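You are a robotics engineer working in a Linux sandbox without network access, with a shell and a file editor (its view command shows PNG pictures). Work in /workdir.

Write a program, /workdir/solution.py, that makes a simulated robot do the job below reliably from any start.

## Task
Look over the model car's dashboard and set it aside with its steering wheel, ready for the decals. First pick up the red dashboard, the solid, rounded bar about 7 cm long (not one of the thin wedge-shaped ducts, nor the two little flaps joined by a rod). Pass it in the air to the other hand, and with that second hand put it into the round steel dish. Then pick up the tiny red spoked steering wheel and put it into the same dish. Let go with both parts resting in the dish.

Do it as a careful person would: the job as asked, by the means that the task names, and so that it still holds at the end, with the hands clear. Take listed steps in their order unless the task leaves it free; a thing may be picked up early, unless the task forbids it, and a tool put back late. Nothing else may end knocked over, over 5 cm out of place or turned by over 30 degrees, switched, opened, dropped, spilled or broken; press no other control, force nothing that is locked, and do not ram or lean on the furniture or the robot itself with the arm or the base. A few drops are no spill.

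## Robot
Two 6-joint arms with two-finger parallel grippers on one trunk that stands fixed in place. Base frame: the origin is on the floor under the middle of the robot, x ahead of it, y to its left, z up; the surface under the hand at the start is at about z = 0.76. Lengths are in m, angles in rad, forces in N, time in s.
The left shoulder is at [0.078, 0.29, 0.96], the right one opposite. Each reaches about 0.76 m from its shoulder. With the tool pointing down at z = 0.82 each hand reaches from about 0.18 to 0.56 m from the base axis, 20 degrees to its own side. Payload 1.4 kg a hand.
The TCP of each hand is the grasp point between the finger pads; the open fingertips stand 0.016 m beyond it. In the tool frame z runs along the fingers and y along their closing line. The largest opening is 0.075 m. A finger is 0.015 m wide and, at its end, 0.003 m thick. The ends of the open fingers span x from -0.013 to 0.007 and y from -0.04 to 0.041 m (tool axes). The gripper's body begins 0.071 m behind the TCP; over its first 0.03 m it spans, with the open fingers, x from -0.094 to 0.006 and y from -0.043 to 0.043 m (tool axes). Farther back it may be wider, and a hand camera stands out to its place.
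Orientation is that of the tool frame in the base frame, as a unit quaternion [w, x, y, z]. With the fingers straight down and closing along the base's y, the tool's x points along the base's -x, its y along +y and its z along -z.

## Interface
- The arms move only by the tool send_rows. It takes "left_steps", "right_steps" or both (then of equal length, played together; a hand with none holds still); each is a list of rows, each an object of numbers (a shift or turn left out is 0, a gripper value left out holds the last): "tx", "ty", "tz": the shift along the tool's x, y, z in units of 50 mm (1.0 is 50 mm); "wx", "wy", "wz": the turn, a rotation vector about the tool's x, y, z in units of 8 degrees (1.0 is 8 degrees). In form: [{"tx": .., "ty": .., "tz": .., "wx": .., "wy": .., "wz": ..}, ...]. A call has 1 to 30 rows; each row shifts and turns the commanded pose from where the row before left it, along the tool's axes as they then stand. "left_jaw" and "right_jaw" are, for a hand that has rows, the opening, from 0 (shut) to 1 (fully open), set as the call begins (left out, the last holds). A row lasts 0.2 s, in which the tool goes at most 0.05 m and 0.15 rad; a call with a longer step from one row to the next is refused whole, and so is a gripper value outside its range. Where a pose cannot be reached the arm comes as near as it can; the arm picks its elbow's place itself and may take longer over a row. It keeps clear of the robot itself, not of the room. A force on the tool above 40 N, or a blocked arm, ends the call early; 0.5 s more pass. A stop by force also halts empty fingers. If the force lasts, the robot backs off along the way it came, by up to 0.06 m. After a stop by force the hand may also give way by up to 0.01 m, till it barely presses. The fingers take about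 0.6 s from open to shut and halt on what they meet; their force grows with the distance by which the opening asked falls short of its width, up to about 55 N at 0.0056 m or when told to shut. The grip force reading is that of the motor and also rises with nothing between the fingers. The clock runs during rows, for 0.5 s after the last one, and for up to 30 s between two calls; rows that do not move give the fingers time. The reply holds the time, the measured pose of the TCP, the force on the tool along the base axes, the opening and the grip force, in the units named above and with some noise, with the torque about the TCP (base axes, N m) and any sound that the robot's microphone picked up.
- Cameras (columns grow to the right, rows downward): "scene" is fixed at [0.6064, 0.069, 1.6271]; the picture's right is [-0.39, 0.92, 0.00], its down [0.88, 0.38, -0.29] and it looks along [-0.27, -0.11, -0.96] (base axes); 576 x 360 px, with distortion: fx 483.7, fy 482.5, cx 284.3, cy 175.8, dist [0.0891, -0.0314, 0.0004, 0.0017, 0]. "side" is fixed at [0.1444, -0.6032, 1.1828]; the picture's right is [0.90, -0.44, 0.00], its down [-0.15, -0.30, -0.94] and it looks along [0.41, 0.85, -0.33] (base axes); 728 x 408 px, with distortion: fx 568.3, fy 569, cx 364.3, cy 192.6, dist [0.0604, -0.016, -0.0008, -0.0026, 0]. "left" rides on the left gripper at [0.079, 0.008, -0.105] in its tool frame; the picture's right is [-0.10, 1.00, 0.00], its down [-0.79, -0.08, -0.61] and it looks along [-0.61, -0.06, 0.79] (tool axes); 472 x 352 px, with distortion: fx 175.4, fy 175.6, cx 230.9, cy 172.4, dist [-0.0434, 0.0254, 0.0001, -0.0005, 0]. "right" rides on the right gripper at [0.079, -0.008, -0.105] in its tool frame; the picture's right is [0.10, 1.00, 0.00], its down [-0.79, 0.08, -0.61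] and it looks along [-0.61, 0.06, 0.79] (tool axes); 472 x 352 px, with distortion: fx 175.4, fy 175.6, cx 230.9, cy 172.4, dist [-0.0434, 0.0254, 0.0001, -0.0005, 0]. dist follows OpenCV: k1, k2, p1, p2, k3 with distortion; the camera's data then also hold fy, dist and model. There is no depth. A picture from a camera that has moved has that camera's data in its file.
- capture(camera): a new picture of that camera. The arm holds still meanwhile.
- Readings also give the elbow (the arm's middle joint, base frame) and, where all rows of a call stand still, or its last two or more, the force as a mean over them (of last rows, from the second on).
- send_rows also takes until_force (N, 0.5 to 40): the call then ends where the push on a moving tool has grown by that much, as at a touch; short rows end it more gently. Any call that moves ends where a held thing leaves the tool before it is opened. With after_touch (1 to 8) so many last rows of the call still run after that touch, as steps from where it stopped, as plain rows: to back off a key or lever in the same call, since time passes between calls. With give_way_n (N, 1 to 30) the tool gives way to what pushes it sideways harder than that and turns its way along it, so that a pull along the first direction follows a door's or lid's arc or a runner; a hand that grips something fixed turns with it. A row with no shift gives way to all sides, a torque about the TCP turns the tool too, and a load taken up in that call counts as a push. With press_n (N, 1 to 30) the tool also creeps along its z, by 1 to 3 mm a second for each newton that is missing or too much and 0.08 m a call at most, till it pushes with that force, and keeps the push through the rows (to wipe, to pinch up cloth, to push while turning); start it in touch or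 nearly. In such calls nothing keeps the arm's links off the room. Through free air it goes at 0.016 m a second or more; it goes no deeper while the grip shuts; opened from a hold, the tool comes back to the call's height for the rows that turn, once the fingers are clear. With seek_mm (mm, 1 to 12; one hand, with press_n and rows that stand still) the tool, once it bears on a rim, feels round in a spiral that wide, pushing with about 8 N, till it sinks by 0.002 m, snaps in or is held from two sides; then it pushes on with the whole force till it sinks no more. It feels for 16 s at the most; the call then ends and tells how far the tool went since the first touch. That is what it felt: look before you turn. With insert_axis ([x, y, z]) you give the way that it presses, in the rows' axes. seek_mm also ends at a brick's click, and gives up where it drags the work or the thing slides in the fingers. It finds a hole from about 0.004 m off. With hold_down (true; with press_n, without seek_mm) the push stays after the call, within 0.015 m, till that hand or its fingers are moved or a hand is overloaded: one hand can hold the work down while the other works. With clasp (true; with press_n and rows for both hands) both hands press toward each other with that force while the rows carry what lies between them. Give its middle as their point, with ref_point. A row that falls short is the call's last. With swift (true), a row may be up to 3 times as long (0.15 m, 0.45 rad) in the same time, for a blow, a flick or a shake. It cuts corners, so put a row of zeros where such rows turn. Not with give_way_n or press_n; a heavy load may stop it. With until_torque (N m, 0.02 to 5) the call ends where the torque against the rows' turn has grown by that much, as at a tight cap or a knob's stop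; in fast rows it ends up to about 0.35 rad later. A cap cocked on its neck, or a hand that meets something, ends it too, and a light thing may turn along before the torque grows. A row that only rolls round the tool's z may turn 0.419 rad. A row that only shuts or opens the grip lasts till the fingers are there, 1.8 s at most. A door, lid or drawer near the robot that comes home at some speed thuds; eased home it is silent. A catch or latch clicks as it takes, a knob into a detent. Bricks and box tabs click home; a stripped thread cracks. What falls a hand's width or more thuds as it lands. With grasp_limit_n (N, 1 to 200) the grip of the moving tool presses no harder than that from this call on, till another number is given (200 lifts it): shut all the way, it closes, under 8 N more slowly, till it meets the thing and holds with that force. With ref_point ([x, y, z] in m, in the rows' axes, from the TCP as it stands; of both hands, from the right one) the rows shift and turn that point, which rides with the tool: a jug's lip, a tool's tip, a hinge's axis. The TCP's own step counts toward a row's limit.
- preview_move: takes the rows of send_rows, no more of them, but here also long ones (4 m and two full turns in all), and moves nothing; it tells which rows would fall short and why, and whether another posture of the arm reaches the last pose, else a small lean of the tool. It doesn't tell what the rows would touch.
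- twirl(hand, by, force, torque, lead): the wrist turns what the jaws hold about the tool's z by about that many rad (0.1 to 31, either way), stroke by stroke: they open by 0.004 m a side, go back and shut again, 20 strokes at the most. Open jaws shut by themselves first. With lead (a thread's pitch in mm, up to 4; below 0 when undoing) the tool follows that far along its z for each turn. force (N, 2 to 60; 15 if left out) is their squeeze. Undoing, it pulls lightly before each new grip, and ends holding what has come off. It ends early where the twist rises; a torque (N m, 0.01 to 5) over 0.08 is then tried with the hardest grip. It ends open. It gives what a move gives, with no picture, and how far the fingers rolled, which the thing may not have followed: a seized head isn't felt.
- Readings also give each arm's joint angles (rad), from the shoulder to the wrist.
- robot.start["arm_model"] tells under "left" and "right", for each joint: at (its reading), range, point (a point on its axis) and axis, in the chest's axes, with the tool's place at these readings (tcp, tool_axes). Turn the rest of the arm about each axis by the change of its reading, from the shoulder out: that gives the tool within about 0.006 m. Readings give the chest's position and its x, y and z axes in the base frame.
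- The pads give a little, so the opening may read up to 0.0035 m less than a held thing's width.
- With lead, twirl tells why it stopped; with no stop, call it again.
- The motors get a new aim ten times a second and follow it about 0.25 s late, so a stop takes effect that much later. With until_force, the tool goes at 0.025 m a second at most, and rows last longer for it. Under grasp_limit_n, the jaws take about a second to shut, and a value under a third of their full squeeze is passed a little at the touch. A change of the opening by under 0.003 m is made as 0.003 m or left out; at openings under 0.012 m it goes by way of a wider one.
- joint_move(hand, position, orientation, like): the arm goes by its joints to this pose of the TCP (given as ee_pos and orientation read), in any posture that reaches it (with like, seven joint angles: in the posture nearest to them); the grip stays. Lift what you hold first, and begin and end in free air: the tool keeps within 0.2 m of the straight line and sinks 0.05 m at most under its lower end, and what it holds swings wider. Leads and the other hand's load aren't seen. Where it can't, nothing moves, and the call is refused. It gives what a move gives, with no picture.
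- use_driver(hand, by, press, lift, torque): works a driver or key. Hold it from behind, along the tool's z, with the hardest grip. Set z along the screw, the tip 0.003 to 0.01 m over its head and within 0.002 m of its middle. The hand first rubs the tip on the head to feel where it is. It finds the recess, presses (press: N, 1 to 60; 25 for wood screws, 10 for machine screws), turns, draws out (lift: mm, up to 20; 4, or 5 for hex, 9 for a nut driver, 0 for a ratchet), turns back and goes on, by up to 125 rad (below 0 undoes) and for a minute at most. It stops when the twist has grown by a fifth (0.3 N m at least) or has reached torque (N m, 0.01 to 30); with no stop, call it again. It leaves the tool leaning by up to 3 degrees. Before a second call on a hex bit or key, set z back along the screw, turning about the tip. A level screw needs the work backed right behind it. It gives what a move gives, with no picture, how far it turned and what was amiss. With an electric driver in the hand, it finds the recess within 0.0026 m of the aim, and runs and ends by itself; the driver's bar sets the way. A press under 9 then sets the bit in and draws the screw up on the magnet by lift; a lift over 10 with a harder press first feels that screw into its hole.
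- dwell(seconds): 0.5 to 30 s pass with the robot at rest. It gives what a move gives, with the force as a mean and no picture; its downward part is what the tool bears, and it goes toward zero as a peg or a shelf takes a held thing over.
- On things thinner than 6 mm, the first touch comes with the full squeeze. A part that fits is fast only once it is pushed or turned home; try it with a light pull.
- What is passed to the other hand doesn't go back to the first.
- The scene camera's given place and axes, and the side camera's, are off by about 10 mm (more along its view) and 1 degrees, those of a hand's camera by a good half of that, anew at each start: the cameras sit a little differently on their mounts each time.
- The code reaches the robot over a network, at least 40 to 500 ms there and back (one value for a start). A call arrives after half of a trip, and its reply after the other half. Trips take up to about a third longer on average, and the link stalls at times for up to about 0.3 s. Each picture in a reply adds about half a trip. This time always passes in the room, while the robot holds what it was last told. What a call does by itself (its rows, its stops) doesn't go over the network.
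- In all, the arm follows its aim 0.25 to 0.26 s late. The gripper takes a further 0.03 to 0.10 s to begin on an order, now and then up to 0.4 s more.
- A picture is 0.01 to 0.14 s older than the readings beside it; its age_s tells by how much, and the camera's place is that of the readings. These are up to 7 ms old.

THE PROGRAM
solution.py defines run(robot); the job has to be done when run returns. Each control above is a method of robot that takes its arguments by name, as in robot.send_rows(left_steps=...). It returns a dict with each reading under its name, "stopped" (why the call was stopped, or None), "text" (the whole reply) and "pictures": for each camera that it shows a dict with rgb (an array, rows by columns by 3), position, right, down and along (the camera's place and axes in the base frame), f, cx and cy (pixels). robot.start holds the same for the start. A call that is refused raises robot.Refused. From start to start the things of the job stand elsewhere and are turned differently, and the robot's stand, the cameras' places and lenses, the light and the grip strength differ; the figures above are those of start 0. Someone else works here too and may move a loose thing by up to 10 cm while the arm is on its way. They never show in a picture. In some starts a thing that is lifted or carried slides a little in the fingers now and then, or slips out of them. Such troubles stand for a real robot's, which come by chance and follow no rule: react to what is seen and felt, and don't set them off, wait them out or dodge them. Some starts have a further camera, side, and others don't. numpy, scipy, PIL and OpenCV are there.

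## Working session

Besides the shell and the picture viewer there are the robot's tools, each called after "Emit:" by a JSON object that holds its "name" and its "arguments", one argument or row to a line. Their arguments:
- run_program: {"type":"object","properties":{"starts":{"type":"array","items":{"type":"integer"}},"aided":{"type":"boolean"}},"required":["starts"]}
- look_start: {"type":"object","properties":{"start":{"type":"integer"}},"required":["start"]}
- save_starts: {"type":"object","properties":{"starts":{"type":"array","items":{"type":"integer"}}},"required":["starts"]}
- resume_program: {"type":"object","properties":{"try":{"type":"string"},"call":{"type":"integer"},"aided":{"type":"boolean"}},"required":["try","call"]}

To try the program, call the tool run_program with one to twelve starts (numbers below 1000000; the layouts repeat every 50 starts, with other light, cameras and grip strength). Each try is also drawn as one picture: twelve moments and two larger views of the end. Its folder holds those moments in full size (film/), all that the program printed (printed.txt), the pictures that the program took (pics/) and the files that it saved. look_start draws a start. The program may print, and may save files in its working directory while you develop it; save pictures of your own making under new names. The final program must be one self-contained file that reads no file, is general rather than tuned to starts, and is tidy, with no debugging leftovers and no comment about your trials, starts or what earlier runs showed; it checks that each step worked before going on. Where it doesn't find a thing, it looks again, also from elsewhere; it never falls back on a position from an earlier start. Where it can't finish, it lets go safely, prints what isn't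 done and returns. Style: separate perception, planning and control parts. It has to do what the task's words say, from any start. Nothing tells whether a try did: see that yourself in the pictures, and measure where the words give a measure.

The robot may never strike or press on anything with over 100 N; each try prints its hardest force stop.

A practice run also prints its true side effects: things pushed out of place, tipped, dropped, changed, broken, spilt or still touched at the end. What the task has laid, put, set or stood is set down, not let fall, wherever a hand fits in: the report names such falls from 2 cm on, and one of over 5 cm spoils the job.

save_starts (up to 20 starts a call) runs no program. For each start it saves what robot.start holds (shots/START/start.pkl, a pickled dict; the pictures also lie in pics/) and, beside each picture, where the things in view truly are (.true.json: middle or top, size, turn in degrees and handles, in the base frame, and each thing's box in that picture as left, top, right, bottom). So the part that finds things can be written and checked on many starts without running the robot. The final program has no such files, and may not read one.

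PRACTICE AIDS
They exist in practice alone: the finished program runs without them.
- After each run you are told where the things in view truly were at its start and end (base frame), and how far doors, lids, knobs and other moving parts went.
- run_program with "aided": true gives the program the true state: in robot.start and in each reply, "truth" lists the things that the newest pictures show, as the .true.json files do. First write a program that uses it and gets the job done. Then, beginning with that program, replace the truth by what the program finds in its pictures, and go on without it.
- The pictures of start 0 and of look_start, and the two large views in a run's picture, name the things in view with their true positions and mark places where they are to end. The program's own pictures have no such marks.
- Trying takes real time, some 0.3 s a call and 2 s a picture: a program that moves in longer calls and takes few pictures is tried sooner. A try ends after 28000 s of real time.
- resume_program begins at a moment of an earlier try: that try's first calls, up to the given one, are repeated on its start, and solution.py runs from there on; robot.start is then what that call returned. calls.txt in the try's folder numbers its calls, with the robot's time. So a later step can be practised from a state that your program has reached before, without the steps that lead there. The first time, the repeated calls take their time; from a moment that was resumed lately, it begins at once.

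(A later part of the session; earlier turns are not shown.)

View /workdir/dev/m.png

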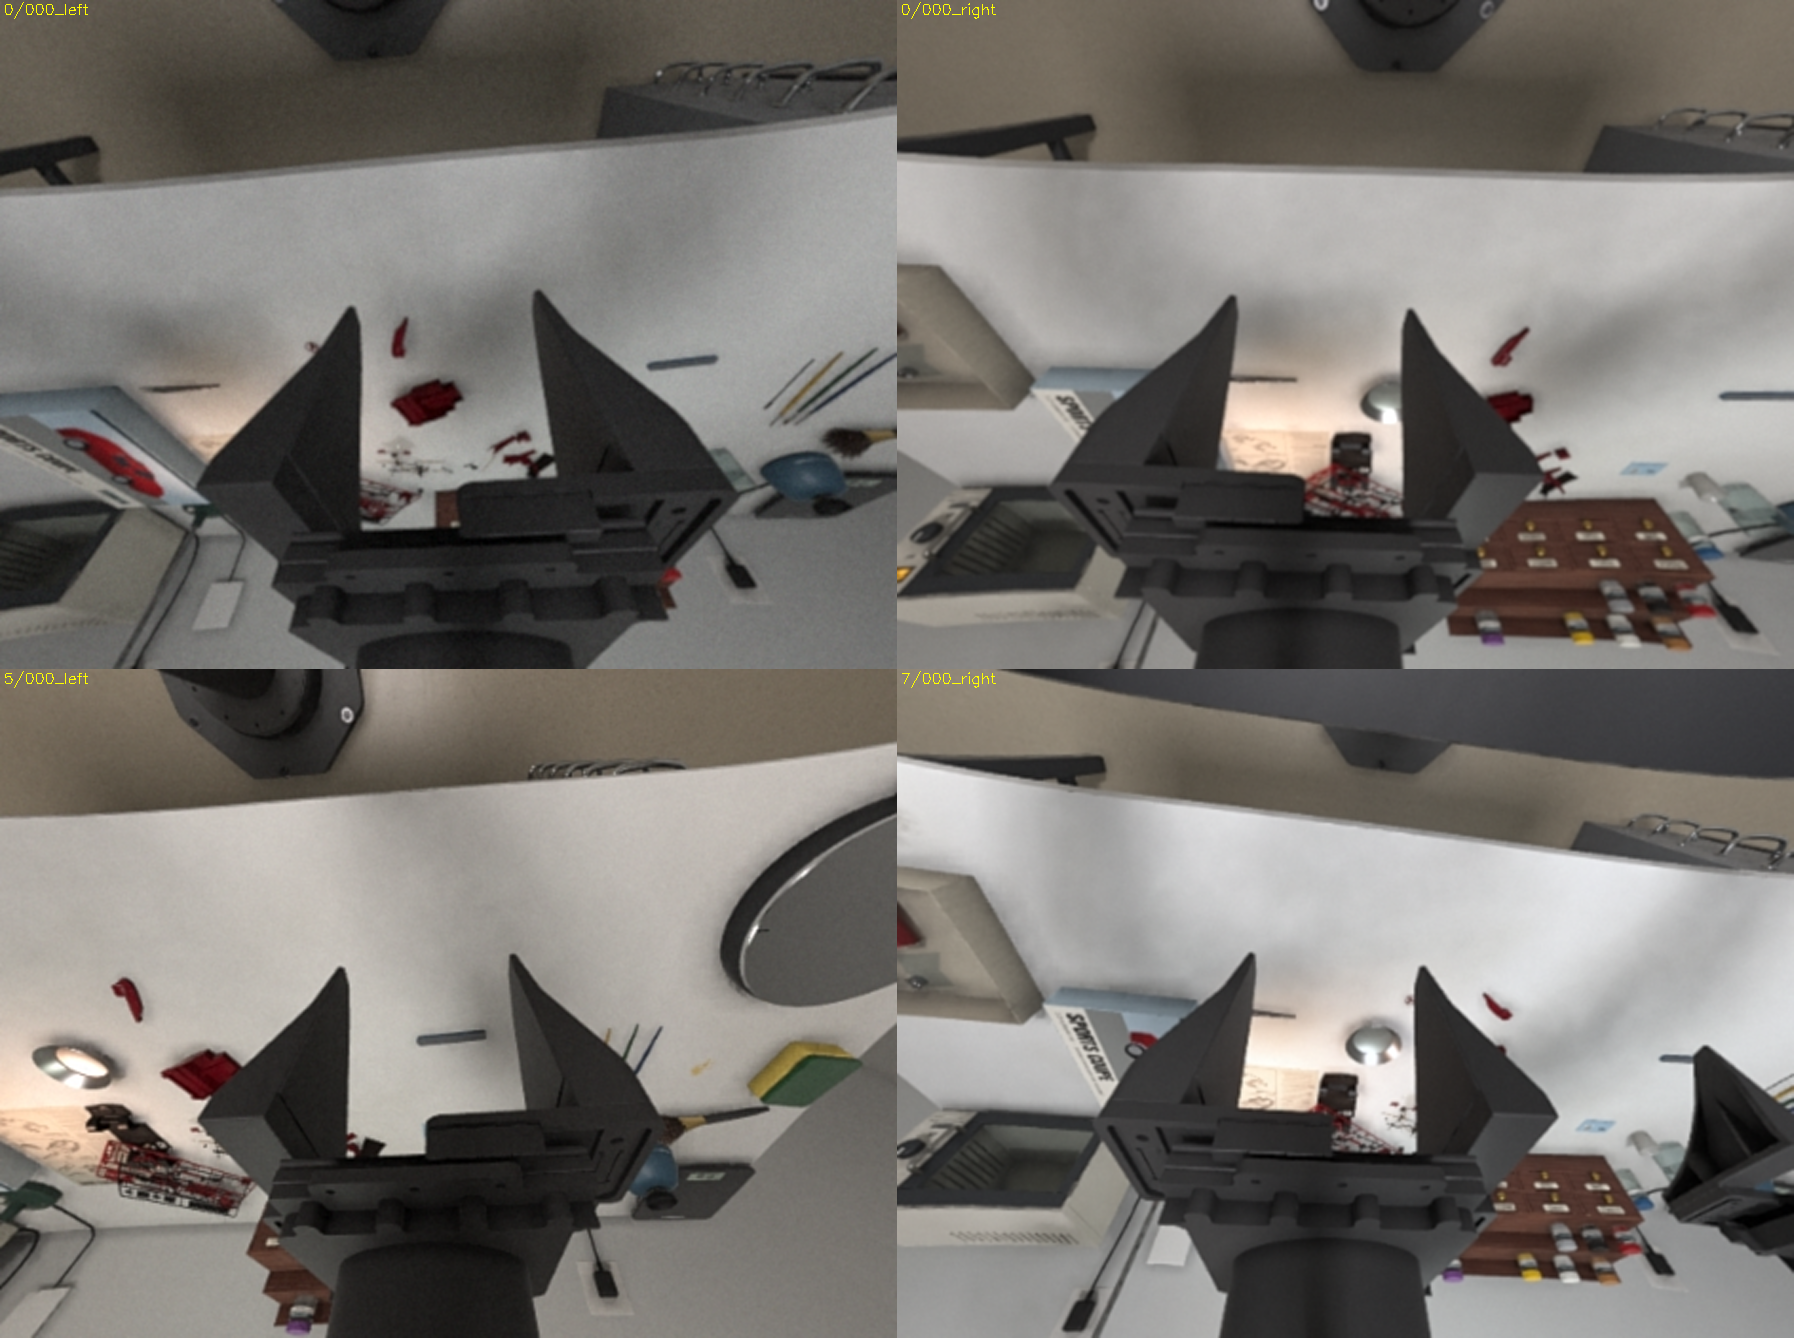

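View /workdir/dev/m2.png

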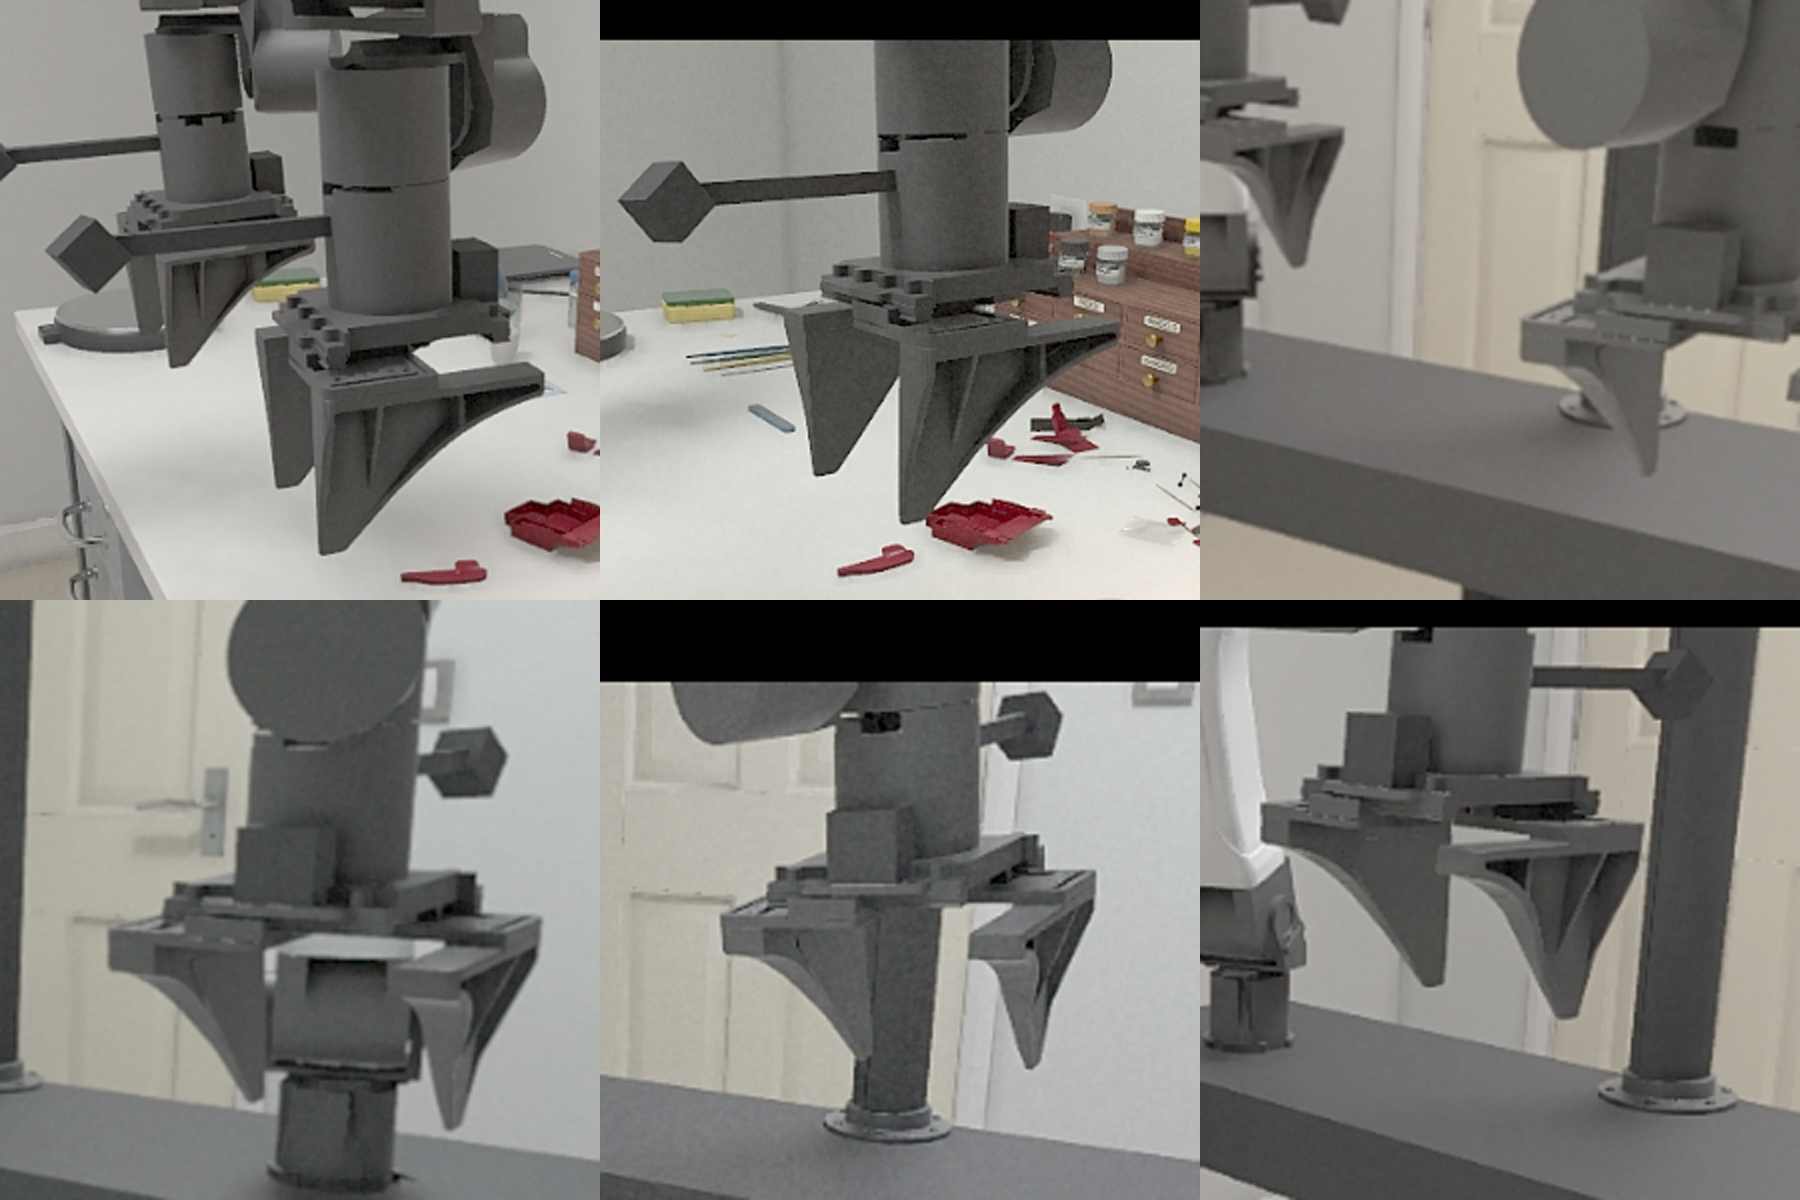

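```bash
cd /workdir; cat > dev/pnp0.py <<'E'
import json,pickle,numpy as np,cv2,itertools
from scipy.spatial.transform import Rotation as Ro
from scipy.optimize import least_squares
np.set_printoptions(suppress=True,linewidth=200)
def proj(p,R,c,P):
    K=np.array([[p['f'],0,p['cx']],[0,p['fy'],p['cy']],[0,0,1]])
    Q=(P-c)@R
    return cv2.projectPoints(Q,np.zeros(3),np.zeros(3),K,np.array(p['dist'],float))[0][:,0]
for s in range(20):
    d=pickle.load(open(f'shots/{s}/start.pkl','rb'))
    for cam in ['scene','left','right']:
        p=d['pictures'][cam]; R0=np.stack([p['right'],p['down'],p['along']],1)
        T=[t for t in json.load(open(f'shots/{s}/pics/000_{cam}.true.json'))['things'] if t.get('box') and t.get('size') and t.get('tilt')==0]
        def res(x):
            R=Ro.from_rotvec(x[:3]).as_matrix()@R0; c=p['position']+x[3:]
            r=[]
            for t in T:
                C=np.array(list(itertools.product([-.5,.5],repeat=3)))*t['size']
                P=Ro.from_euler('z',t['yaw'],degrees=True).apply(C)+t['centre']
                u=proj(p,R,c,P); b=np.r_[u.min(0),u.max(0)]
                r+=list(b-t['box'])
            return np.r_[r,x[3:]/0.02]
        o=least_squares(res,np.zeros(6),loss='soft_l1')
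        print(s,cam,len(T),'rot',np.degrees(o.x[:3]).round(1),'pos',(o.x[3:]*1000).round(1),'rms',np.sqrt(np.mean(res(np.zeros(6))**2)).round(1),np.sqrt(np.mean(o.fun**2)).round(2))
E
python3 dev/pnp0.py
```

```text
0 scene 5 rot [-0.4 -0.7 -1.3] pos [-3.3 -5.7 35.8] rms 7.5 4.21
0 left 3 rot [-0.3 -2.5  1.4] pos [-15.6  -1.3   2.1] rms 4.0 1.6
0 right 4 rot [-2.  -3.1 -6.4] pos [-47.9  13.6  13.6] rms 10.0 5.96
1 scene 5 rot [-3.4  0.4 -2.2] pos [-3.4 49.9 66.4] rms 9.4 6.45
1 left 4 rot [-0.2  3.6  3.7] pos [-16.3 -12.1  26.9] rms 7.1 5.27
1 right 3 rot [ 0.4 -3.4  1.3] pos [-38.8   1.7  26.5] rms 9.3 5.72
2 scene 5 rot [ 0.9 -0.3  0.5] pos [ -2.2 -29.6  18.3] rms 7.8 4.15
2 left 3 rot [ 2.9 -6.6 -6.2] pos [-83.7  26.5  18.6] rms 8.8 3.95
2 right 4 rot [  1.5 -12.8  -0.5] pos [-72.3   2.3 -36.2] rms 12.7 6.21
3 scene 5 rot [-2.2  0.5  0.9] pos [ 6.5 38.5 -2. ] rms 3.1 2.48
3 left 5 rot [4.4 3.3 0.9] pos [2.2 8.6 9.2] rms 15.1 8.09
3 right 3 rot [-0.8 -2.2 -0.3] pos [-33.6  13.4 -10.9] rms 6.1 4.27
4 scene 4 rot [ 0.5 -0.7  0.2] pos [-2.4  5.5 27.1] rms 4.5 1.93
4 left 3 rot [0.2 1.  0.2] pos [12.  15.   2.7] rms 8.2 4.02
4 right 6 rot [ 0.5 -4.4  5.3] pos [-13.1  -5.5  -5.3] rms 14.6 1.96
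5 scene 6 rot [ 0.  -1.7 -0.2] pos [-27.    8.  -13.6] rms 6.9 5.85
5 left 4 rot [ 3.5 16.6  1.5] pos [ 85.6 -19.   89.2] rms 81.6 9.23
5 right 4 rot [-2.5 -2.4  1.7] pos [-29.6   3.5  -3.3] rms 8.2 5.56
6 scene 5 rot [ 1.2 -0.5 -0.9] pos [-8.5 -9.3 -0.1] rms 4.3 1.94
6 left 5 rot [-1.1 -0.1  0.7] pos [21.5 18.6 -4.9] rms 10.2 5.37
6 right 6 rot [-1.5  0.9  1.1] pos [-9.8  1.5 21.9] rms 7.1 6.11
7 scene 6 rot [ 0.4  1.6 -0.2] pos [18. 11.  7.] rms 6.7 2.94
7 left 7 rot [ 0.3 -2.   3.8] pos [-6.8  5.1 -3.6] rms 10.4 3.33
7 right 4 rot [-0.4 -0.6  1.6] pos [-20.1 -22.4  17. ] rms 7.1 4.73
8 scene 5 rot [-0.5 -0.4  0.3] pos [ 1.8 -0.6 12.7] rms 3.8 1.7
8 left 4 rot [-0.3 -0.6 -0. ] pos [-17.6  -3.6  25. ] rms 9.9 7.87
8 right 4 rot [-2.3 -4.9 -0.2] pos [-70.9   7.1   4.7] rms 8.6 5.11
9 scene 5 rot [ 1.5 -2.6 -0.6] pos [-7.8 -7.1 60.9] rms 9.7 2.65
9 left 6 rot [-1.2 -5.6 -1.8] pos [-12.   26.7 -36.4] rms 5.7 4.63
9 right 6 rot [-4.7 -1.8  2.5] pos [-20.6  -7.5   7.1] rms 11.8 7.4
10 scene 5 rot [ 0.7  0.9 -0.1] pos [ -2.8 -13.2  31.1] rms 6.9 3.74
10 left 6 rot [-2.1  4.5  1.7] pos [10.5 19.7 44.2] rms 12.5 6.56
10 right 5 rot [-1.1 -0.1 -3.5] pos [-6.3 14.9 12. ] rms 8.7 5.12
11 scene 12 rot [-0.1  0.  -0.6] pos [ 8.3 13.8  1. ] rms 4.9 2.04
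11 left 8 rot [-0.9  2.1 -3.2] pos [-0.6 16.7 11.8] rms 7.8 4.13
11 right 6 rot [-2.2 -3.3  0.6] pos [-11.4  10.5   1. ] rms 4.8 2.29
12 scene 5 rot [0.2 1.6 1.1] pos [ -3.1  13.7 -16.6] rms 10.0 1.44
12 left 4 rot [-0.  -3.6 -4.4] pos [ -7.2  22.6 -21.9] rms 7.6 2.17
12 right 3 rot [-2.  -4.8 -0.2] pos [-35.1  20.3  -6.1] rms 4.2 2.96
13 scene 4 rot [-0.3 -0.9 -0.4] pos [-6.2  0.2 15.2] rms 5.5 3.5
13 left 4 rot [-1.5  5.  -2.7] pos [ 6.9  1.6 11.5] rms 11.9 3.9
13 right 4 rot [-1.5 -1.9 -3.2] pos [-15.6  15.1   4.4] rms 5.8 2.63
14 scene 7 rot [-6.8 -1.8 -1.3] pos [-14.7 118.4  -6.8] rms 15.7 9.1
14 left 7 rot [-5.4 15.8 -0.3] pos [ 75.2 119.   68.4] rms 69.3 31.75
14 right 8 rot [-0.8 -1.1  2.4] pos [-21.6  -1.2 -14.4] rms 10.4 5.68
15 scene 6 rot [-0.3 -1.1 -0.7] pos [-0.9 16.  16.8] rms 5.5 1.52
15 left 5 rot [-2.2 -3.5 -1. ] pos [ -8.7  14.9 -19.4] rms 6.8 2.78
15 right 3 rot [-2.8 -4.2 -5.8] pos [-85.   40.6  -5.8] rms 6.1 5.55
16 scene 8 rot [ 2.8 -1.5 -0.5] pos [-42.5   5.3  48.5] rms 16.5 7.85
16 left 6 rot [-12.5  23.3  -4.9] pos [171.4  90.7   6.1] rms 49.3 14.84
16 right 8 rot [ 0.  -4.5  0.6] pos [ -8.4  -2.5 -14.2] rms 8.3 6.93
17 scene 4 rot [ 0.6 -0.1  0.3] pos [-4.2 -4.5 -1.6] rms 3.3 2.19
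17 left 5 rot [-2.1  1.3 -0.8] pos [-3.  -0.7 -2.9] rms 10.5 2.87
17 right 5 rot [-1.5 -0.3 -2.4] pos [-27.    7.6  15.2] rms 5.3 2.62
18 scene 4 rot [ 0.7 -0.9 -0.9] pos [ 3.1 -0.2 34.8] rms 5.5 3.57
18 left 3 rot [0.1 0.6 0.4] pos [14.4 10.5  9.9] rms 7.6 4.48
18 right 3 rot [ 0.4 -0.   0. ] pos [ 3.6 -0.6 11. ] rms 3.2 1.31
19 scene 5 rot [0.5 1.4 0. ] pos [ 8.3 -3.7 18.4] rms 5.4 1.98
19 left 4 rot [-2.6  3.2 -1.7] pos [7.6 1.4 2.9] rms 9.4 4.23
19 right 4 rot [-2.7 -3.5  0.8] pos [-27.6  16.8   3.5] rms 4.4 2.48
```

```bash
cd /workdir; cat > dev/base.py <<'E'
import numpy as np, cv2, pickle
from scipy.spatial.transform import Rotation as Rot
np.set_printoptions(suppress=True,linewidth=200,precision=4)
def rv(v): return Rot.from_rotvec(v).as_matrix()
def lg(R): return Rot.from_matrix(R).as_rotvec()
def qm(q): return Rot.from_quat([q[1],q[2],q[3],q[0]]).as_matrix()
DOWN=np.diag([-1.,1,-1])
class Chain:
    def __init__(s,start,hand):
        m=start['arm_model'][hand]; keep=[0,1,3,4,5,6]
        C=np.array(start['chest axes']).T; o=np.array(start['chest position'])
        s.at=np.array(m['at'])[keep]; s.lim=np.array(m['range'])[keep]
        s.pt=np.array(m['point'])[keep]@C.T+o; s.ax=np.array(m['axis'])[keep]@C.T
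        s.ax/=np.linalg.norm(s.ax,axis=1)[:,None]
        s.p0=C@np.array(m['tcp'])+o; s.R0=Rot.from_matrix(C@np.array(m['tool_axes']).T).as_matrix()
    def fk(s,q,full=False):
        R=np.eye(3); t=np.zeros(3); P=[];A=[]
        for a,p,d in zip(s.ax,s.pt,q-s.at):
            P.append(R@p+t);A.append(R@a)
            r=cv2.Rodrigues(a*d)[0]; t=t+R@(p-r@p); R=R@r
        p=R@s.p0+t; R=R@s.R0
        return (p,R,np.array(P),np.array(A)) if full else (p,R)
    def ik(s,p,R,q0=None,n=40):
        q=s.at.copy() if q0 is None else q0.copy()
        for i in range(n):
            pp,RR,P,A=s.fk(q,True)
            e=np.r_[p-pp,0.2*cv2.Rodrigues(R@RR.T)[0][:,0]]
            if np.linalg.norm(e)<2e-5: break
            J=np.r_[np.cross(A,pp-P).T,0.2*A.T]
            d=J.T@np.linalg.solve(J@J.T+1e-5*np.eye(6),e)
            q=np.clip(q+d*min(1,0.4/np.abs(d).max()),s.lim[:,0],s.lim[:,1])
        return q,np.linalg.norm(e)
class Log:
    def __init__(s,r): s.r=r; s.L=[('start',{},r.start)]; s.start=r.start; s.Refused=r.Refused
    def __getattr__(s,n):
        f=getattr(s.r,n)
        def g(**k):
            o=f(**k); s.L.append((n,k,o)); return o
        return g
    def save(s): pickle.dump(s.L,open('log.pkl','wb'))
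class Bot:
    def __init__(s,r):
        s.r=r; s.o=r.start; s.ch={h:Chain(r.start,h) for h in ('left','right')}
        s.cmd={h:s.pose(h) for h in s.ch}
    def pose(s,h): return np.array(s.o[h+'_ee_pos']),qm(s.o[h+'_orientation'])
    def q(s,h): return np.array(s.o[h+'_joint angles'])[[0,1,3,4,5,6]]
    def rows(s,a,b,n):
        (p0,R0),(p1,R1)=a,b; w=lg(R0.T@R1)/n; out=[]
        for i in range(n):
            t=(R0@rv(w*i)).T@(p1-p0)/n/0.05; ww=w/np.radians(8)
            out.append(dict(zip(('tx','ty','tz','wx','wy','wz'),map(float,np.r_[t,ww]))))
        return out
    def show(s,h,tag,p=None,R=None):
        pp,RR=s.pose(h); o=s.o
        print(tag,h,'t',o['time'],'p',pp,'err',None if p is None else ((pp-p)*1000).round(1),None if R is None else np.degrees(lg(RR@R.T)).round(1),'F',o[h+'_contact_force'],'w',o[h+'_width'],'g',o[h+'_grip_force'],o['stopped'],list(o.get('pictures',{})))
    def move(s,h,p,R,step=0.03,frm=None,tail=0,**k):
        a=frm or s.pose(h); p=np.array(p,float)
        n=int(max(1,np.ceil(np.linalg.norm(p-a[0])/step),np.ceil(np.linalg.norm(lg(a[1].T@R))/0.12)))
        s.o=s.r.send_rows(**{h+'_steps':s.rows(a,(p,R),n)+[{'tx':0.}]*tail},**k); s.cmd[h]=(p,R)
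        s.show(h,'move',p,R)
    def jaw(s,h,w,n=3,**k):
        s.o=s.r.send_rows(**{h+'_steps':[{'tx':0.}]*n,h+'_jaw':w/0.075},**k); s.show(h,'jaw')
E
cat > dev/e1.py <<'E'
def run(robot):
    r=Log(robot)
    try:
        b=Bot(r); T={t['name']:t for t in robot.start['truth']} if isinstance(robot.start['truth'],list) else robot.start['truth']
        print(robot.start['truth'])
        h='left'
        b.move(h,[0.38,0.2,0.86],DOWN); print(b.o['text']); print(list(b.o))
        b.jaw(h,0.075); b.jaw(h,0.075)
        b.move(h,[0.38,0.2,0.86],DOWN)
        b.move(h,[0.38,0.2,0.86],DOWN)
        b.jaw(h,0.03); print(b.o['text'])
        o=r.capture(camera='left'); print(o['text'],list(o))
        b.move(h,[0.38,0.2,0.80],DOWN)
        b.move(h,[0.38,0.2,0.80],DOWN)
        for i in range(12):
            b.o=r.send_rows(left_steps=[{'tz':0.003/0.05},{},{},{}]); b.show(h,'dn')
        print(b.o['text'])
        o=r.capture(camera='left');o=r.capture(camera='side')
        for i in range(6):
            b.o=r.send_rows(left_steps=[{'tz':-0.003/0.05},{},{},{}]); b.show(h,'up')
        b.move(h,[0.38,0.2,0.80],DOWN)
        b.o=r.send_rows(left_steps=[{'tz':0.003/0.05}]*12,until_force=5); b.show(h,'until'); print(b.o['text'])
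        b.move(h,[0.38,0.2,0.80],DOWN)
        b.o=r.send_rows(left_steps=[{}]*15,press_n=2); b.show(h,'press'); print(b.o['text'])
        b.move(h,[0.38,0.2,0.86],DOWN)
        print(r.preview_move(left_steps=[{'tx':-5}]))
    finally: r.save()
E
cat dev/base.py dev/e1.py > solution.py
```

```text
(no output)
```

Emit:
{"name": "run_program", "arguments": {
  "starts": [0],
  "aided": true
}}

```text
start 0: the program ran to its end; ended at 45 s after 35 calls; force stops 0; side effects: none; picture: runs/002_start0/film.png
truly, at the start (base frame, m): red dashboard middle [0.486, 0.079, 0.765], turned 161.0 degrees; steel parts dish middle [0.586, -0.059, 0.768], turned 66.0 degrees; red steering wheel middle [0.491, -0.034, 0.762], turned -2.0 degrees; tweezers leaf middle [0.551, -0.25, 0.763], turned to -0.0 degrees (shut 0.0, open 4.0); steel tweezers middle [0.556, -0.25, 0.764], turned -90.0 degrees; red cabin tub middle [0.606, 0.102, 0.771], turned -70.0 degrees
truly, at the end (base frame, m): red dashboard middle [0.486, 0.079, 0.765], turned 161.0 degrees; steel parts dish middle [0.586, -0.059, 0.768], turned 66.0 degrees; red steering wheel middle [0.491, -0.034, 0.762], turned -2.0 degrees; red cabin tub middle [0.606, 0.102, 0.771], turned -70.0 degrees; grey sanding stick middle [0.565, 0.45, 0.762], turned -86.0 degrees; tweezers leaf middle [0.551, -0.25, 0.763], turned to -0.0 degrees (shut 0.0, open 4.0); steel tweezers middle [0.556, -0.25, 0.764], turned -90.0 degrees; red car seat middle [0.725, 0.251, 0.771], turned -150.0 degrees; left-hand red intake duct middle [0.747, 0.215, 0.765], turned -52.0 degrees; small clear bag middle [0.73, 0.038, 0.763]; right-hand red intake duct middle [0.791, 0.251, 0.766], turned -64.0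 degrees; red headlamp cover pair middle [0.758, 0.025, 0.761], turned -99.0 degrees; grey brake disc middle [0.768, 0.024, 0.762], turned -110.0 degrees; red roof panel middle [0.806, 0.235, 0.761], turned -90.0 degrees; toothpick middle [0.798, 0.086, 0.761], turned -100.0 degrees; toothpick middle [0.813, 0.195, 0.761], turned -23.0 degrees
truly, parts that move: tweezers leaf turns from 0 (shut) to 4 (open) degrees: -0 at the start, -0 to -0 on the way, -0 at the end
ed by [0.0, -0.524, 0.0] rad about the base axes)', 'truth': [{'name': 'red dashboard', 'centre': [0.486, 0.079, 0.765], 'size': [0.067, 0.019, 0.01], 'yaw': 161.0, 'tilt': 0, 'foot_top_z': [0.76, 0.77]}, {'name': 'steel parts dish', 'centre': [0.586, -0.059, 0.768], 'size': [0.088, 0.084, 0.017], 'yaw': 66.0, 'tilt': 0, 'foot_top_z': [0.76, 0.777]}, {'name': 'red steering wheel', 'centre': [0.491, -0.034, 0.762], 'size': [0.017, 0.017, 0.004], 'yaw': -2.0, 'tilt': 0, 'foot_top_z': [0.76, 0.764]}, {'name': 'red cabin tub', 'centre': [0.606, 0.102, 0.771], 'size': [0.095, 0.07, 0.021], 'yaw': -70.0, 'tilt': 0, 'foot_top_z': [0.76, 0.781]}, {'name': 'grey sanding stick', 'centre': [0.565, 0.45, 0.762], 'size': [0.09, 0.014, 0.005], 'yaw': -86.0, 'tilt': 0, 'foot_top_z': [0.76, 0.765]}, {'name': 'tweezers leaf', 'centre': [0.551, -0.25, 0.763], 'moves': 'turns', 'axis': [0.0, 0.0, 1.0], 'pivot': [0.554, -0.202, 0.763], 'now': -0.0, 'shut_open': [0.0, 4.0]}, {'name': 'steel tweezers', 'centre': [0.556, -0.25, 0.764], 'size': [0.12, 0.006, 0.008], 'yaw': -90.0, 'tilt': 0, 'foot_top_z': [0.76, 0.768]}, {'name': 'red car seat', 'centre': [0.725, 0.251, 0.771], 'size': [0.03, 0.019, 0.032], 'yaw': -150.0, 'tilt': 73, 'foot_top_z': [0.752, 0.79]}, {'name': 'left-hand red intake duct', 'centre': [0.747, 0.215, 0.765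], 'size': [0.058, 0.02, 0.009], 'yaw': -52.0, 'tilt': 0, 'foot_top_z': [0.76, 0.769]}, {'name': 'small clear bag', 'centre': [0.73, 0.038, 0.763], 'corners': [[0.76, 0.029, 0.764], [0.736, 0.069, 0.764], [0.7, 0.047, 0.764], [0.724, 0.007, 0.764]], 'top_z': 0.766}, {'name': 'right-hand red intake duct', 'centre': [0.791, 0.251, 0.766], 'size': [0.058, 0.02, 0.009], 'yaw': -64.0, 'tilt': 2, 'foot_top_z': [0.76, 0.772]}, {'name': 'red headlamp cover pair', 'centre': [0.758, 0.025, 0.761], 'size': [0.059, 0.015, 0.003], 'yaw': -99.0, 'tilt': 0, 'foot_top_z': [0.76, 0.763]}, {'name': 'grey brake disc', 'centre': [0.768, 0.024, 0.762], 'size': [0.013, 0.013, 0.003], 'yaw': -110.0, 'tilt': 0, 'foot_top_z': [0.76, 0.763]}, {'name': 'red roof panel', 'centre': [0.806, 0.235, 0.761], 'size': [0.031, 0.034, 0.001], 'yaw': -90.0, 'tilt': 0, 'foot_top_z': [0.76, 0.761]}, {'name': 'toothpick', 'centre': [0.798, 0.086, 0.761], 'size': [0.066, 0.002, 0.002], 'yaw': -100.0, 'tilt': 0, 'foot_top_z': [0.76, 0.762]}, {'name': 'toothpick', 'centre': [0.813, 0.195, 0.761], 'size': [0.068, 0.002, 0.002], 'yaw': -23.0, 'tilt': 0, 'foot_top_z': [0.76, 0.762]}], 'pictures': {}}
```

```bash
cd /workdir; ls runs/002_start0 runs/002_start0/pics | head -30; cut -c1-420 runs/002_start0/printed.txt | grep -v "^right_\|^chest"; head -5 runs/002_start0/calls.txt | cut -c1-300
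```

```text
runs/002_start0:
calls.txt
film
film.png
log.pkl
pics
printed.txt
solution.py

runs/002_start0/pics:
000_left.json
000_left.png
000_right.json
000_right.png
000_scene.json
000_scene.png
000_side.json
000_side.png
008_left.json
008_left.png
026_left.json
026_left.png
027_side.json
027_side.png
[{'name': 'red dashboard', 'centre': [0.486, 0.079, 0.765], 'size': [0.067, 0.019, 0.01], 'yaw': 161.0, 'tilt': 0, 'foot_top_z': [0.76, 0.77]}, {'name': 'steel parts dish', 'centre': [0.586, -0.059, 0.768], 'size': [0.088, 0.084, 0.017], 'yaw': 66.0, 'tilt': 0, 'foot_top_z': [0.76, 0.777]}, {'name': 'red steering wheel', 'centre': [0.491, -0.034, 0.762], 'size': [0.017, 0.017, 0.004], 'yaw': -2.0, 'tilt': 0, 'foot_to
move left t 1.6 p [0.3799 0.2001 0.862 ] err [-0.1  0.1  2. ] [0.1 0.  0.1] F [-6.0, 1.3, 0.0] w 0.075 g 0.0 None []
time: 1.6
left_ee_pos: [0.3799, 0.2001, 0.862]
left_orientation: [0.0, -0.001, 1.0, 0.001]
left_contact_force: [-6.0, 1.3, 0.0]
left_wrist_torque: [0.06, -0.01, 0.06]
left_width: 0.075
left_grip_force: 0.0
left_joint angles: [0.269, 0.482, 0.0, 1.7, 0.96, 1.573, 0.271]
left_elbow: [0.197, 0.262, 1.1941]
left joints allow a turn about the tool's z of: [2.443, -1.745]
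['stopped', 'text', 'time', 'left_ee_pos', 'left_orientation', 'left_contact_force', 'left_wrist_torque', 'left_width', 'left_grip_force', 'left_joint angles', 'left_elbow', 'right_ee_pos', 'right_orientation', 'right_contact_force', 'right_wrist_torque', 'right_width', 'right_grip_force', 'right_joint angles', 'right_elbow', "left joints allow a turn about the tool's z of", 'chest position', 'chest axes', 'truth', '
jaw left t 2.8 p [0.3804 0.2004 0.8619] err None None F [-2.6, 0.2, 1.1] w 0.075 g 0.0 None []
jaw left t 4.1 p [0.3804 0.2004 0.8619] err None None F [-3.2, 0.3, 0.9] w 0.075 g 0.1 None []
move left t 4.9 p [0.3819 0.1995 0.8605] err [ 1.9 -0.5  0.5] [ 0.  -0.3  0.1] F [0.6, -0.3, 1.0] w 0.075 g 0.1 None []
move left t 5.8 p [0.3789 0.2006 0.8582] err [-1.1  0.6 -1.8] [0.1 0.  0.1] F [3.7, -0.9, 0.4] w 0.075 g 0.1 None []
jaw left t 7.2 p [0.378  0.2012 0.8582] err None None F [-3.1, 0.1, -0.3] w 0.0295 g 0.0 None []
time: 7.2
left_ee_pos: [0.378, 0.2012, 0.8582]
left_orientation: [-0.003, 0.002, 1.0, 0.002]
left_contact_force: [-3.1, 0.1, -0.3]
left_mean force: [-3.34, 0.54, 0.06]
left_wrist_torque: [0.04, -0.04, 0.05]
left_width: 0.0295
left_grip_force: 0.0
left_joint angles: [0.267, 0.485, 0.0, 1.712, 0.949, 1.573, 0.264]
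left_elbow: [0.198, 0.2619, 1.1939]
left joints allow a turn about the tool's z of: [2.443, -1.745]
taken ['stopped', 'text', 'taken', 'truth', 'pictures']
move left t 8.4 p [0.3827 0.1992 0.8032] err [ 2.7 -0.8  3.2] [-0.1 -0.6 -0.2] F [1.2, -0.2, 2.0] w 0.0295 g 0.2 None []
move left t 9.2 p [0.3788 0.1992 0.7995] err [-1.2 -0.8 -0.5] [-0.1  0.1  0.1] F [-2.8, 1.0, 0.5] w 0.0295 g 0.0 None []
dn left t 10.7 p [0.3798 0.1993 0.797 ] err None None F [-1.0, -0.1, 0.0] w 0.0295 g 0.0 None []
dn left t 12.1 p [0.3799 0.1991 0.7947] err None None F [0.0, -0.4, 1.5] w 0.0295 g 0.0 None []
dn left t 13.6 p [0.3802 0.199  0.7914] err None None F [-0.8, -0.1, 2.5] w 0.0295 g 0.0 None []
dn left t 15.0 p [0.3794 0.1991 0.7883] err None None F [-0.1, -0.3, 2.6] w 0.0295 g 0.1 None []
dn left t 16.4 p [0.3797 0.1993 0.7854] err None None F [-0.2, 0.1, 1.4] w 0.0295 g 0.1 None []
dn left t 17.9 p [0.3788 0.1995 0.7825] err None None F [-0.4, 0.0, 1.4] w 0.0295 g 0.1 None []
dn left t 19.3 p [0.3787 0.1992 0.7791] err None None F [0.0, -0.3, 1.5] w 0.0295 g 0.1 None []
dn left t 20.8 p [0.3794 0.199  0.7765] err None None F [0.2, 0.0, 2.2] w 0.0295 g 0.1 None []
dn left t 22.2 p [0.3794 0.1989 0.7763] err None None F [-0.2, -0.1, 3.7] w 0.0295 g 0.1 None []
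dn left t 23.6 p [0.3794 0.1988 0.7762] err None None F [-0.4, 0.2, 6.2] w 0.0295 g 0.2 None []
dn left t 25.1 p [0.3791 0.1984 0.776 ] err None None F [-2.2, 0.6, 8.1] w 0.0295 g 0.1 None []
dn left t 26.5 p [0.379  0.1983 0.7759] err None None F [-2.2, 1.5, 9.5] w 0.0295 g 0.0 None []
time: 26.5
left_ee_pos: [0.379, 0.1983, 0.7759]
left_orientation: [-0.001, 0.0, 1.0, -0.002]
left_contact_force: [-2.2, 1.5, 9.5]
left_mean force: [-2.37, 1.3, 9.18]
left_wrist_torque: [-0.07, -0.09, 0.02]
left_width: 0.0295
left_grip_force: 0.0
left_joint angles: [0.271, 0.644, 0.0, 1.829, 0.668, 1.566, 0.272]
left_elbow: [0.2318, 0.2522, 1.1711]
left joints allow a turn about the tool's z of: [2.443, -1.745]
up left t 28.3 p [0.379  0.1982 0.7759] err None None F [-1.4, 1.3, 8.4] w 0.0295 g 0.1 None []
up left t 29.8 p [0.3791 0.1987 0.776 ] err None None F [-0.7, -1.3, 5.4] w 0.0295 g 0.0 None []
up left t 31.2 p [0.379  0.1985 0.7761] err None None F [0.2, 0.3, 4.1] w 0.0295 g 0.0 None []
up left t 32.7 p [0.3791 0.1987 0.7762] err None None F [-0.3, -0.2, 3.2] w 0.0295 g 0.1 None []
up left t 34.1 p [0.3791 0.1988 0.7763] err None None F [0.7, -0.2, 0.6] w 0.0295 g 0.1 None []
up left t 35.6 p [0.3771 0.1995 0.777 ] err None None F [0.1, -0.6, -2.1] w 0.0295 g 0.0 None []
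move left t 36.4 p [0.3769 0.2008 0.7946] err [-3.1  0.8 -5.4] [0.1 1.  0.2] F [4.0, -2.4, -1.8] w 0.0295 g 0.1 None []
until left t 39.4 p [0.3824 0.1986 0.7765] err None None F [4.4, -1.5, 1.5] w 0.0295 g 0.1 stopped in row 12 (left hand): the force on the tool changed by as much as was asked; the commanded pose now lies on the row's line, as far along as the tool got []
time: 39.4
left_ee_pos: [0.3824, 0.1986, 0.7765]
left_orientation: [0.005, -0.001, 1.0, -0.003]
left_contact_force: [4.4, -1.5, 1.5]
left_wrist_torque: [0.0, 0.02, 0.01]
left_width: 0.0295
left_grip_force: 0.1
left_joint angles: [0.269, 0.641, 0.0, 1.829, 0.66, 1.569, 0.271]
left_elbow: [0.2311, 0.2529, 1.1718]
left joints allow a turn about the tool's z of: [2.443, -1.745]
stopped in row 12 (left hand): the force on the tool changed by as much as was asked; the commanded pose now lies on the row's line, as far along as the tool got
move left t 40.2 p [0.3719 0.2022 0.7934] err [-8.1  2.2 -6.6] [0.5 1.6 0.1] F [-0.7, 0.3, -2.4] w 0.0295 g 0.0 None []
press left t 43.9 p [0.3799 0.2003 0.7763] err None None F [0.5, -0.9, 4.6] w 0.0295 g 0.0 None []
time: 43.9
left_ee_pos: [0.3799, 0.2003, 0.7763]
left_orientation: [0.0, -0.002, 1.0, 0.0]
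left_contact_force: [0.5, -0.9, 4.6]
left_mean force: [-0.93, 0.1, 2.38]
left_wrist_torque: [-0.01, -0.08, 0.04]
left_width: 0.0295
left_grip_force: 0.0
left_joint angles: [0.267, 0.642, 0.0, 1.829, 0.668, 1.571, 0.271]
left_elbow: [0.232, 0.2529, 1.171]
left joints allow a turn about the tool's z of: [2.443, -1.745]
move left t 45.1 p [0.373  0.2024 0.847 ] err [ -7.    2.4 -13. ] [0.5 1.5 0.2] F [-0.1, -0.5, -2.9] w 0.0295 g 0.0 None []
{'stopped': None, 'text': 'left hand would fall short: row 1 (row 1: joint 4 at its end (1 is at the shoulder); short by 0.105 m and 0.0 rad; no clear posture reaches the last pose from here; it does with the tool turned by [0.0, -0.524, 0.0] rad about the base axes)', 'left hand would fall short': 'row 1 (row 1: joint 4 at its end (1 is at the shoulder); short by 0.105 m and 0.0 rad; no clear posture reaches the las
1 1.6 s send_rows
2 2.8 s send_rows
3 4.1 s send_rows
4 4.9 s send_rows
5 5.8 s send_rows
```

```bash
cd /workdir; cat > dev/ho.py <<'E'
import sys; sys.path.insert(0,'dev')
from base import *
d=pickle.load(open('shots/0/start.pkl','rb'))
L,Rr=Chain(d,'left'),Chain(d,'right')
D=np.radians
for side in (1,-1):
  for psi in range(-180,180,15):
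    for pos in ([0.34,0.0,0.86],[0.40,0.0,0.86],[0.38,-0.08,0.86],[0.38,0.08,0.86]):
        RL=rv([0,0,D(psi)])@DOWN@rv([D(45*side),0,0])
        RR=RL@rv([D(-90*side),0,0])@rv([0,0,np.pi])
        p=np.array(pos)
        ql,el=L.ik(p,RL); qr,er=Rr.ik(p+0.027*RL[:,0],RR)
        if el<1e-3 and er<1e-3:
            m=min((ql-L.lim[:,0]).min(),(L.lim[:,1]-ql).min(),(qr-Rr.lim[:,0]).min(),(Rr.lim[:,1]-qr).min())
            print(side,psi,pos,'zL',RL[:,2].round(2),'xL',RL[:,0].round(2),np.degrees(ql).round(),np.degrees(qr).round(),round(np.degrees(m)))
E
python3 dev/ho.py
```

```text
1 -45 [0.34, 0.0, 0.86] zL [-0.5  -0.5  -0.71] xL [-0.71  0.71  0.  ] [ 32.  55.  62.  75.  46. -18.] [ 61.  14. 137. -15. 101. -78.] 13
1 -45 [0.38, 0.08, 0.86] zL [-0.5  -0.5  -0.71] xL [-0.71  0.71  0.  ] [ 21.  59.  56.  87.  50. -32.] [ 62.  29. 114.  -7. 102. -78.] 1
1 -30 [0.34, 0.0, 0.86] zL [-0.35 -0.61 -0.71] xL [-0.87  0.5   0.  ] [30. 44. 83. 53. 45.  0.] [ 56.  10. 143. -18.  87. -93.] 25
1 -30 [0.4, 0.0, 0.86] zL [-0.35 -0.61 -0.71] xL [-0.87  0.5   0.  ] [27. 59. 56. 69. 45. -5.] [ 47.  17. 134. -14.  81. -99.] 19
1 -30 [0.38, -0.08, 0.86] zL [-0.35 -0.61 -0.71] xL [-0.87  0.5   0.  ] [36. 63. 47. 64. 45.  8.] [  38.    4.  149.  -16.   74. -106.] 12
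1 -30 [0.38, 0.08, 0.86] zL [-0.35 -0.61 -0.71] xL [-0.87  0.5   0.  ] [ 19.  48.  75.  68.  46. -16.] [ 58.  25. 121. -11.  88. -92.] 20
1 -15 [0.34, 0.0, 0.86] zL [-0.18 -0.68 -0.71] xL [-0.97  0.26  0.  ] [ 29.  34. 100.  32.  47.  20.] [  49.    8.  144.  -14.   72. -109.] 9
1 -15 [0.4, 0.0, 0.86] zL [-0.18 -0.68 -0.71] xL [-0.97  0.26  0.  ] [26. 46. 79. 44. 46. 15.] [  40.   16.  133.   -8.   66. -116.] 2
1 -15 [0.38, 0.08, 0.86] zL [-0.18 -0.68 -0.71] xL [-0.97  0.26  0.  ] [17. 38. 93. 47. 45.  2.] [  52.   23.  123.   -9.   74. -107.] 11
-1 -165 [0.34, 0.0, 0.86] zL [ 0.18 -0.68 -0.71] xL [0.97 0.26 0.  ] [  44.   10.  141.  -12.   68. -113.] [28. 40. 91. 37. 47. 19.] 5
-1 -165 [0.38, -0.08, 0.86] zL [ 0.18 -0.68 -0.71] xL [0.97 0.26 0.  ] [  48.   25.  120.   -7.   72. -110.] [17. 44. 83. 52. 45.  2.] 8
-1 -150 [0.34, 0.0, 0.86] zL [ 0.35 -0.61 -0.71] xL [0.87 0.5  0.  ] [ 50.  10. 142. -17.  83. -97.] [30. 50. 71. 58. 45.  0.] 21
-1 -150 [0.4, 0.0, 0.86] zL [ 0.35 -0.61 -0.71] xL [0.87 0.5  0.  ] [  42.   18.  132.  -13.   77. -103.] [27. 70. 33. 80. 45. -4.] 8
-1 -150 [0.38, -0.08, 0.86] zL [ 0.35 -0.61 -0.71] xL [0.87 0.5  0.  ] [ 53.  26. 120. -10.  85. -95.] [ 19.  55.  63.  73.  46. -15.] 15
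-1 -135 [0.34, 0.0, 0.86] zL [ 0.5  -0.5  -0.71] xL [0.71 0.71 0.  ] [ 56.  13. 139. -16.  98. -82.] [ 33.  64.  46.  82.  46. -17.] 6
```

```bash
cd /workdir; cat >> dev/base.py <<'E'
    def go(s,h,p,R,it=2,step=0.04,**k):
        p=np.array(p,float)
        def send(p,R,**k):
            a=s.cmd[h]
            n=int(max(1,np.ceil(np.linalg.norm(p-a[0])/step),np.ceil(np.linalg.norm(lg(a[1].T@R))/0.12)))
            s.o=s.r.send_rows(**{h+'_steps':s.rows(a,(p,R),n)+[{}]},**k); s.cmd[h]=(p,R)
        send(p,R,**k)
        for i in range(it):
            pp,RR=s.pose(h); c,C=s.cmd[h]
            if np.linalg.norm(pp-p)<0.001 or np.linalg.norm(pp-p)>0.03: break
            send(c+p-pp,R@RR.T@C)
        s.show(h,'go',p,R)
def ori(yaw,pitch=0,roll=0):
    D=np.radians
    return rv([0,0,D(yaw)])@DOWN@rv([0,D(pitch),0])@rv([D(roll),0,0])
E
cat > dev/e2.py <<'E'
def run(robot):
    r=Log(robot)
    try:
        b=Bot(r); T={t['name']:t for t in robot.start['truth']}
        b.go('left',[0.25,0.42,0.95],ori(0)); b.go('right',[0.25,-0.42,0.95],ori(0))
        r.capture(camera='scene'); r.capture(camera='side')
        for h,sg in (('left',1),('right',-1)):
            for p,o in (([0.40,0.15,0.90],(-20,0,0)),([0.40,0.15,0.85],(-20,0,0)),([0.40,0.15,0.81],(-20,0,0)),([0.40,0.15,0.85],(-20,0,0)),
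                        ([0.40,0.10,0.85],(-20,0,0)),([0.40,0.15,0.85],(-20,0,0)),
                        ([0.40,0.15,0.85],(30,0,0)),([0.40,0.15,0.85],(-80,0,0)),([0.48,0.10,0.85],(-25,-10,0)),([0.55,0.05,0.85],(-25,-25,0)),([0.33,0.15,0.85],(-25,0,0))):
                b.go(h,[p[0],sg*p[1],p[2]],ori(sg*o[0],o[1],sg*o[2])); r.capture(camera=h)
            b.go(h,[0.25,sg*0.42,0.95],ori(0))
        RL=ori(-30,0,45); RR=RL@rv([-np.pi/2,0,0])@rv([0,0,np.pi]); p=np.array([0.36,0.02,0.86])
        b.go('left',p,RL,left_jaw=0.015/0.075)
        b.go('right',[0.3,-0.15,0.95],ori(90),right_jaw=0.03/0.075)
        for d in (0.08,0.04,0.0):
            b.go('right',p+0.035*RL[:,0]-d*RR[:,2],RR); r.capture(camera='right');r.capture(camera='left')
        r.capture(camera='side');r.capture(camera='scene')
        print(b.o['text'])
    finally: r.save()
E
cat dev/base.py dev/e2.py > solution.py
```

```text
(no output)
```

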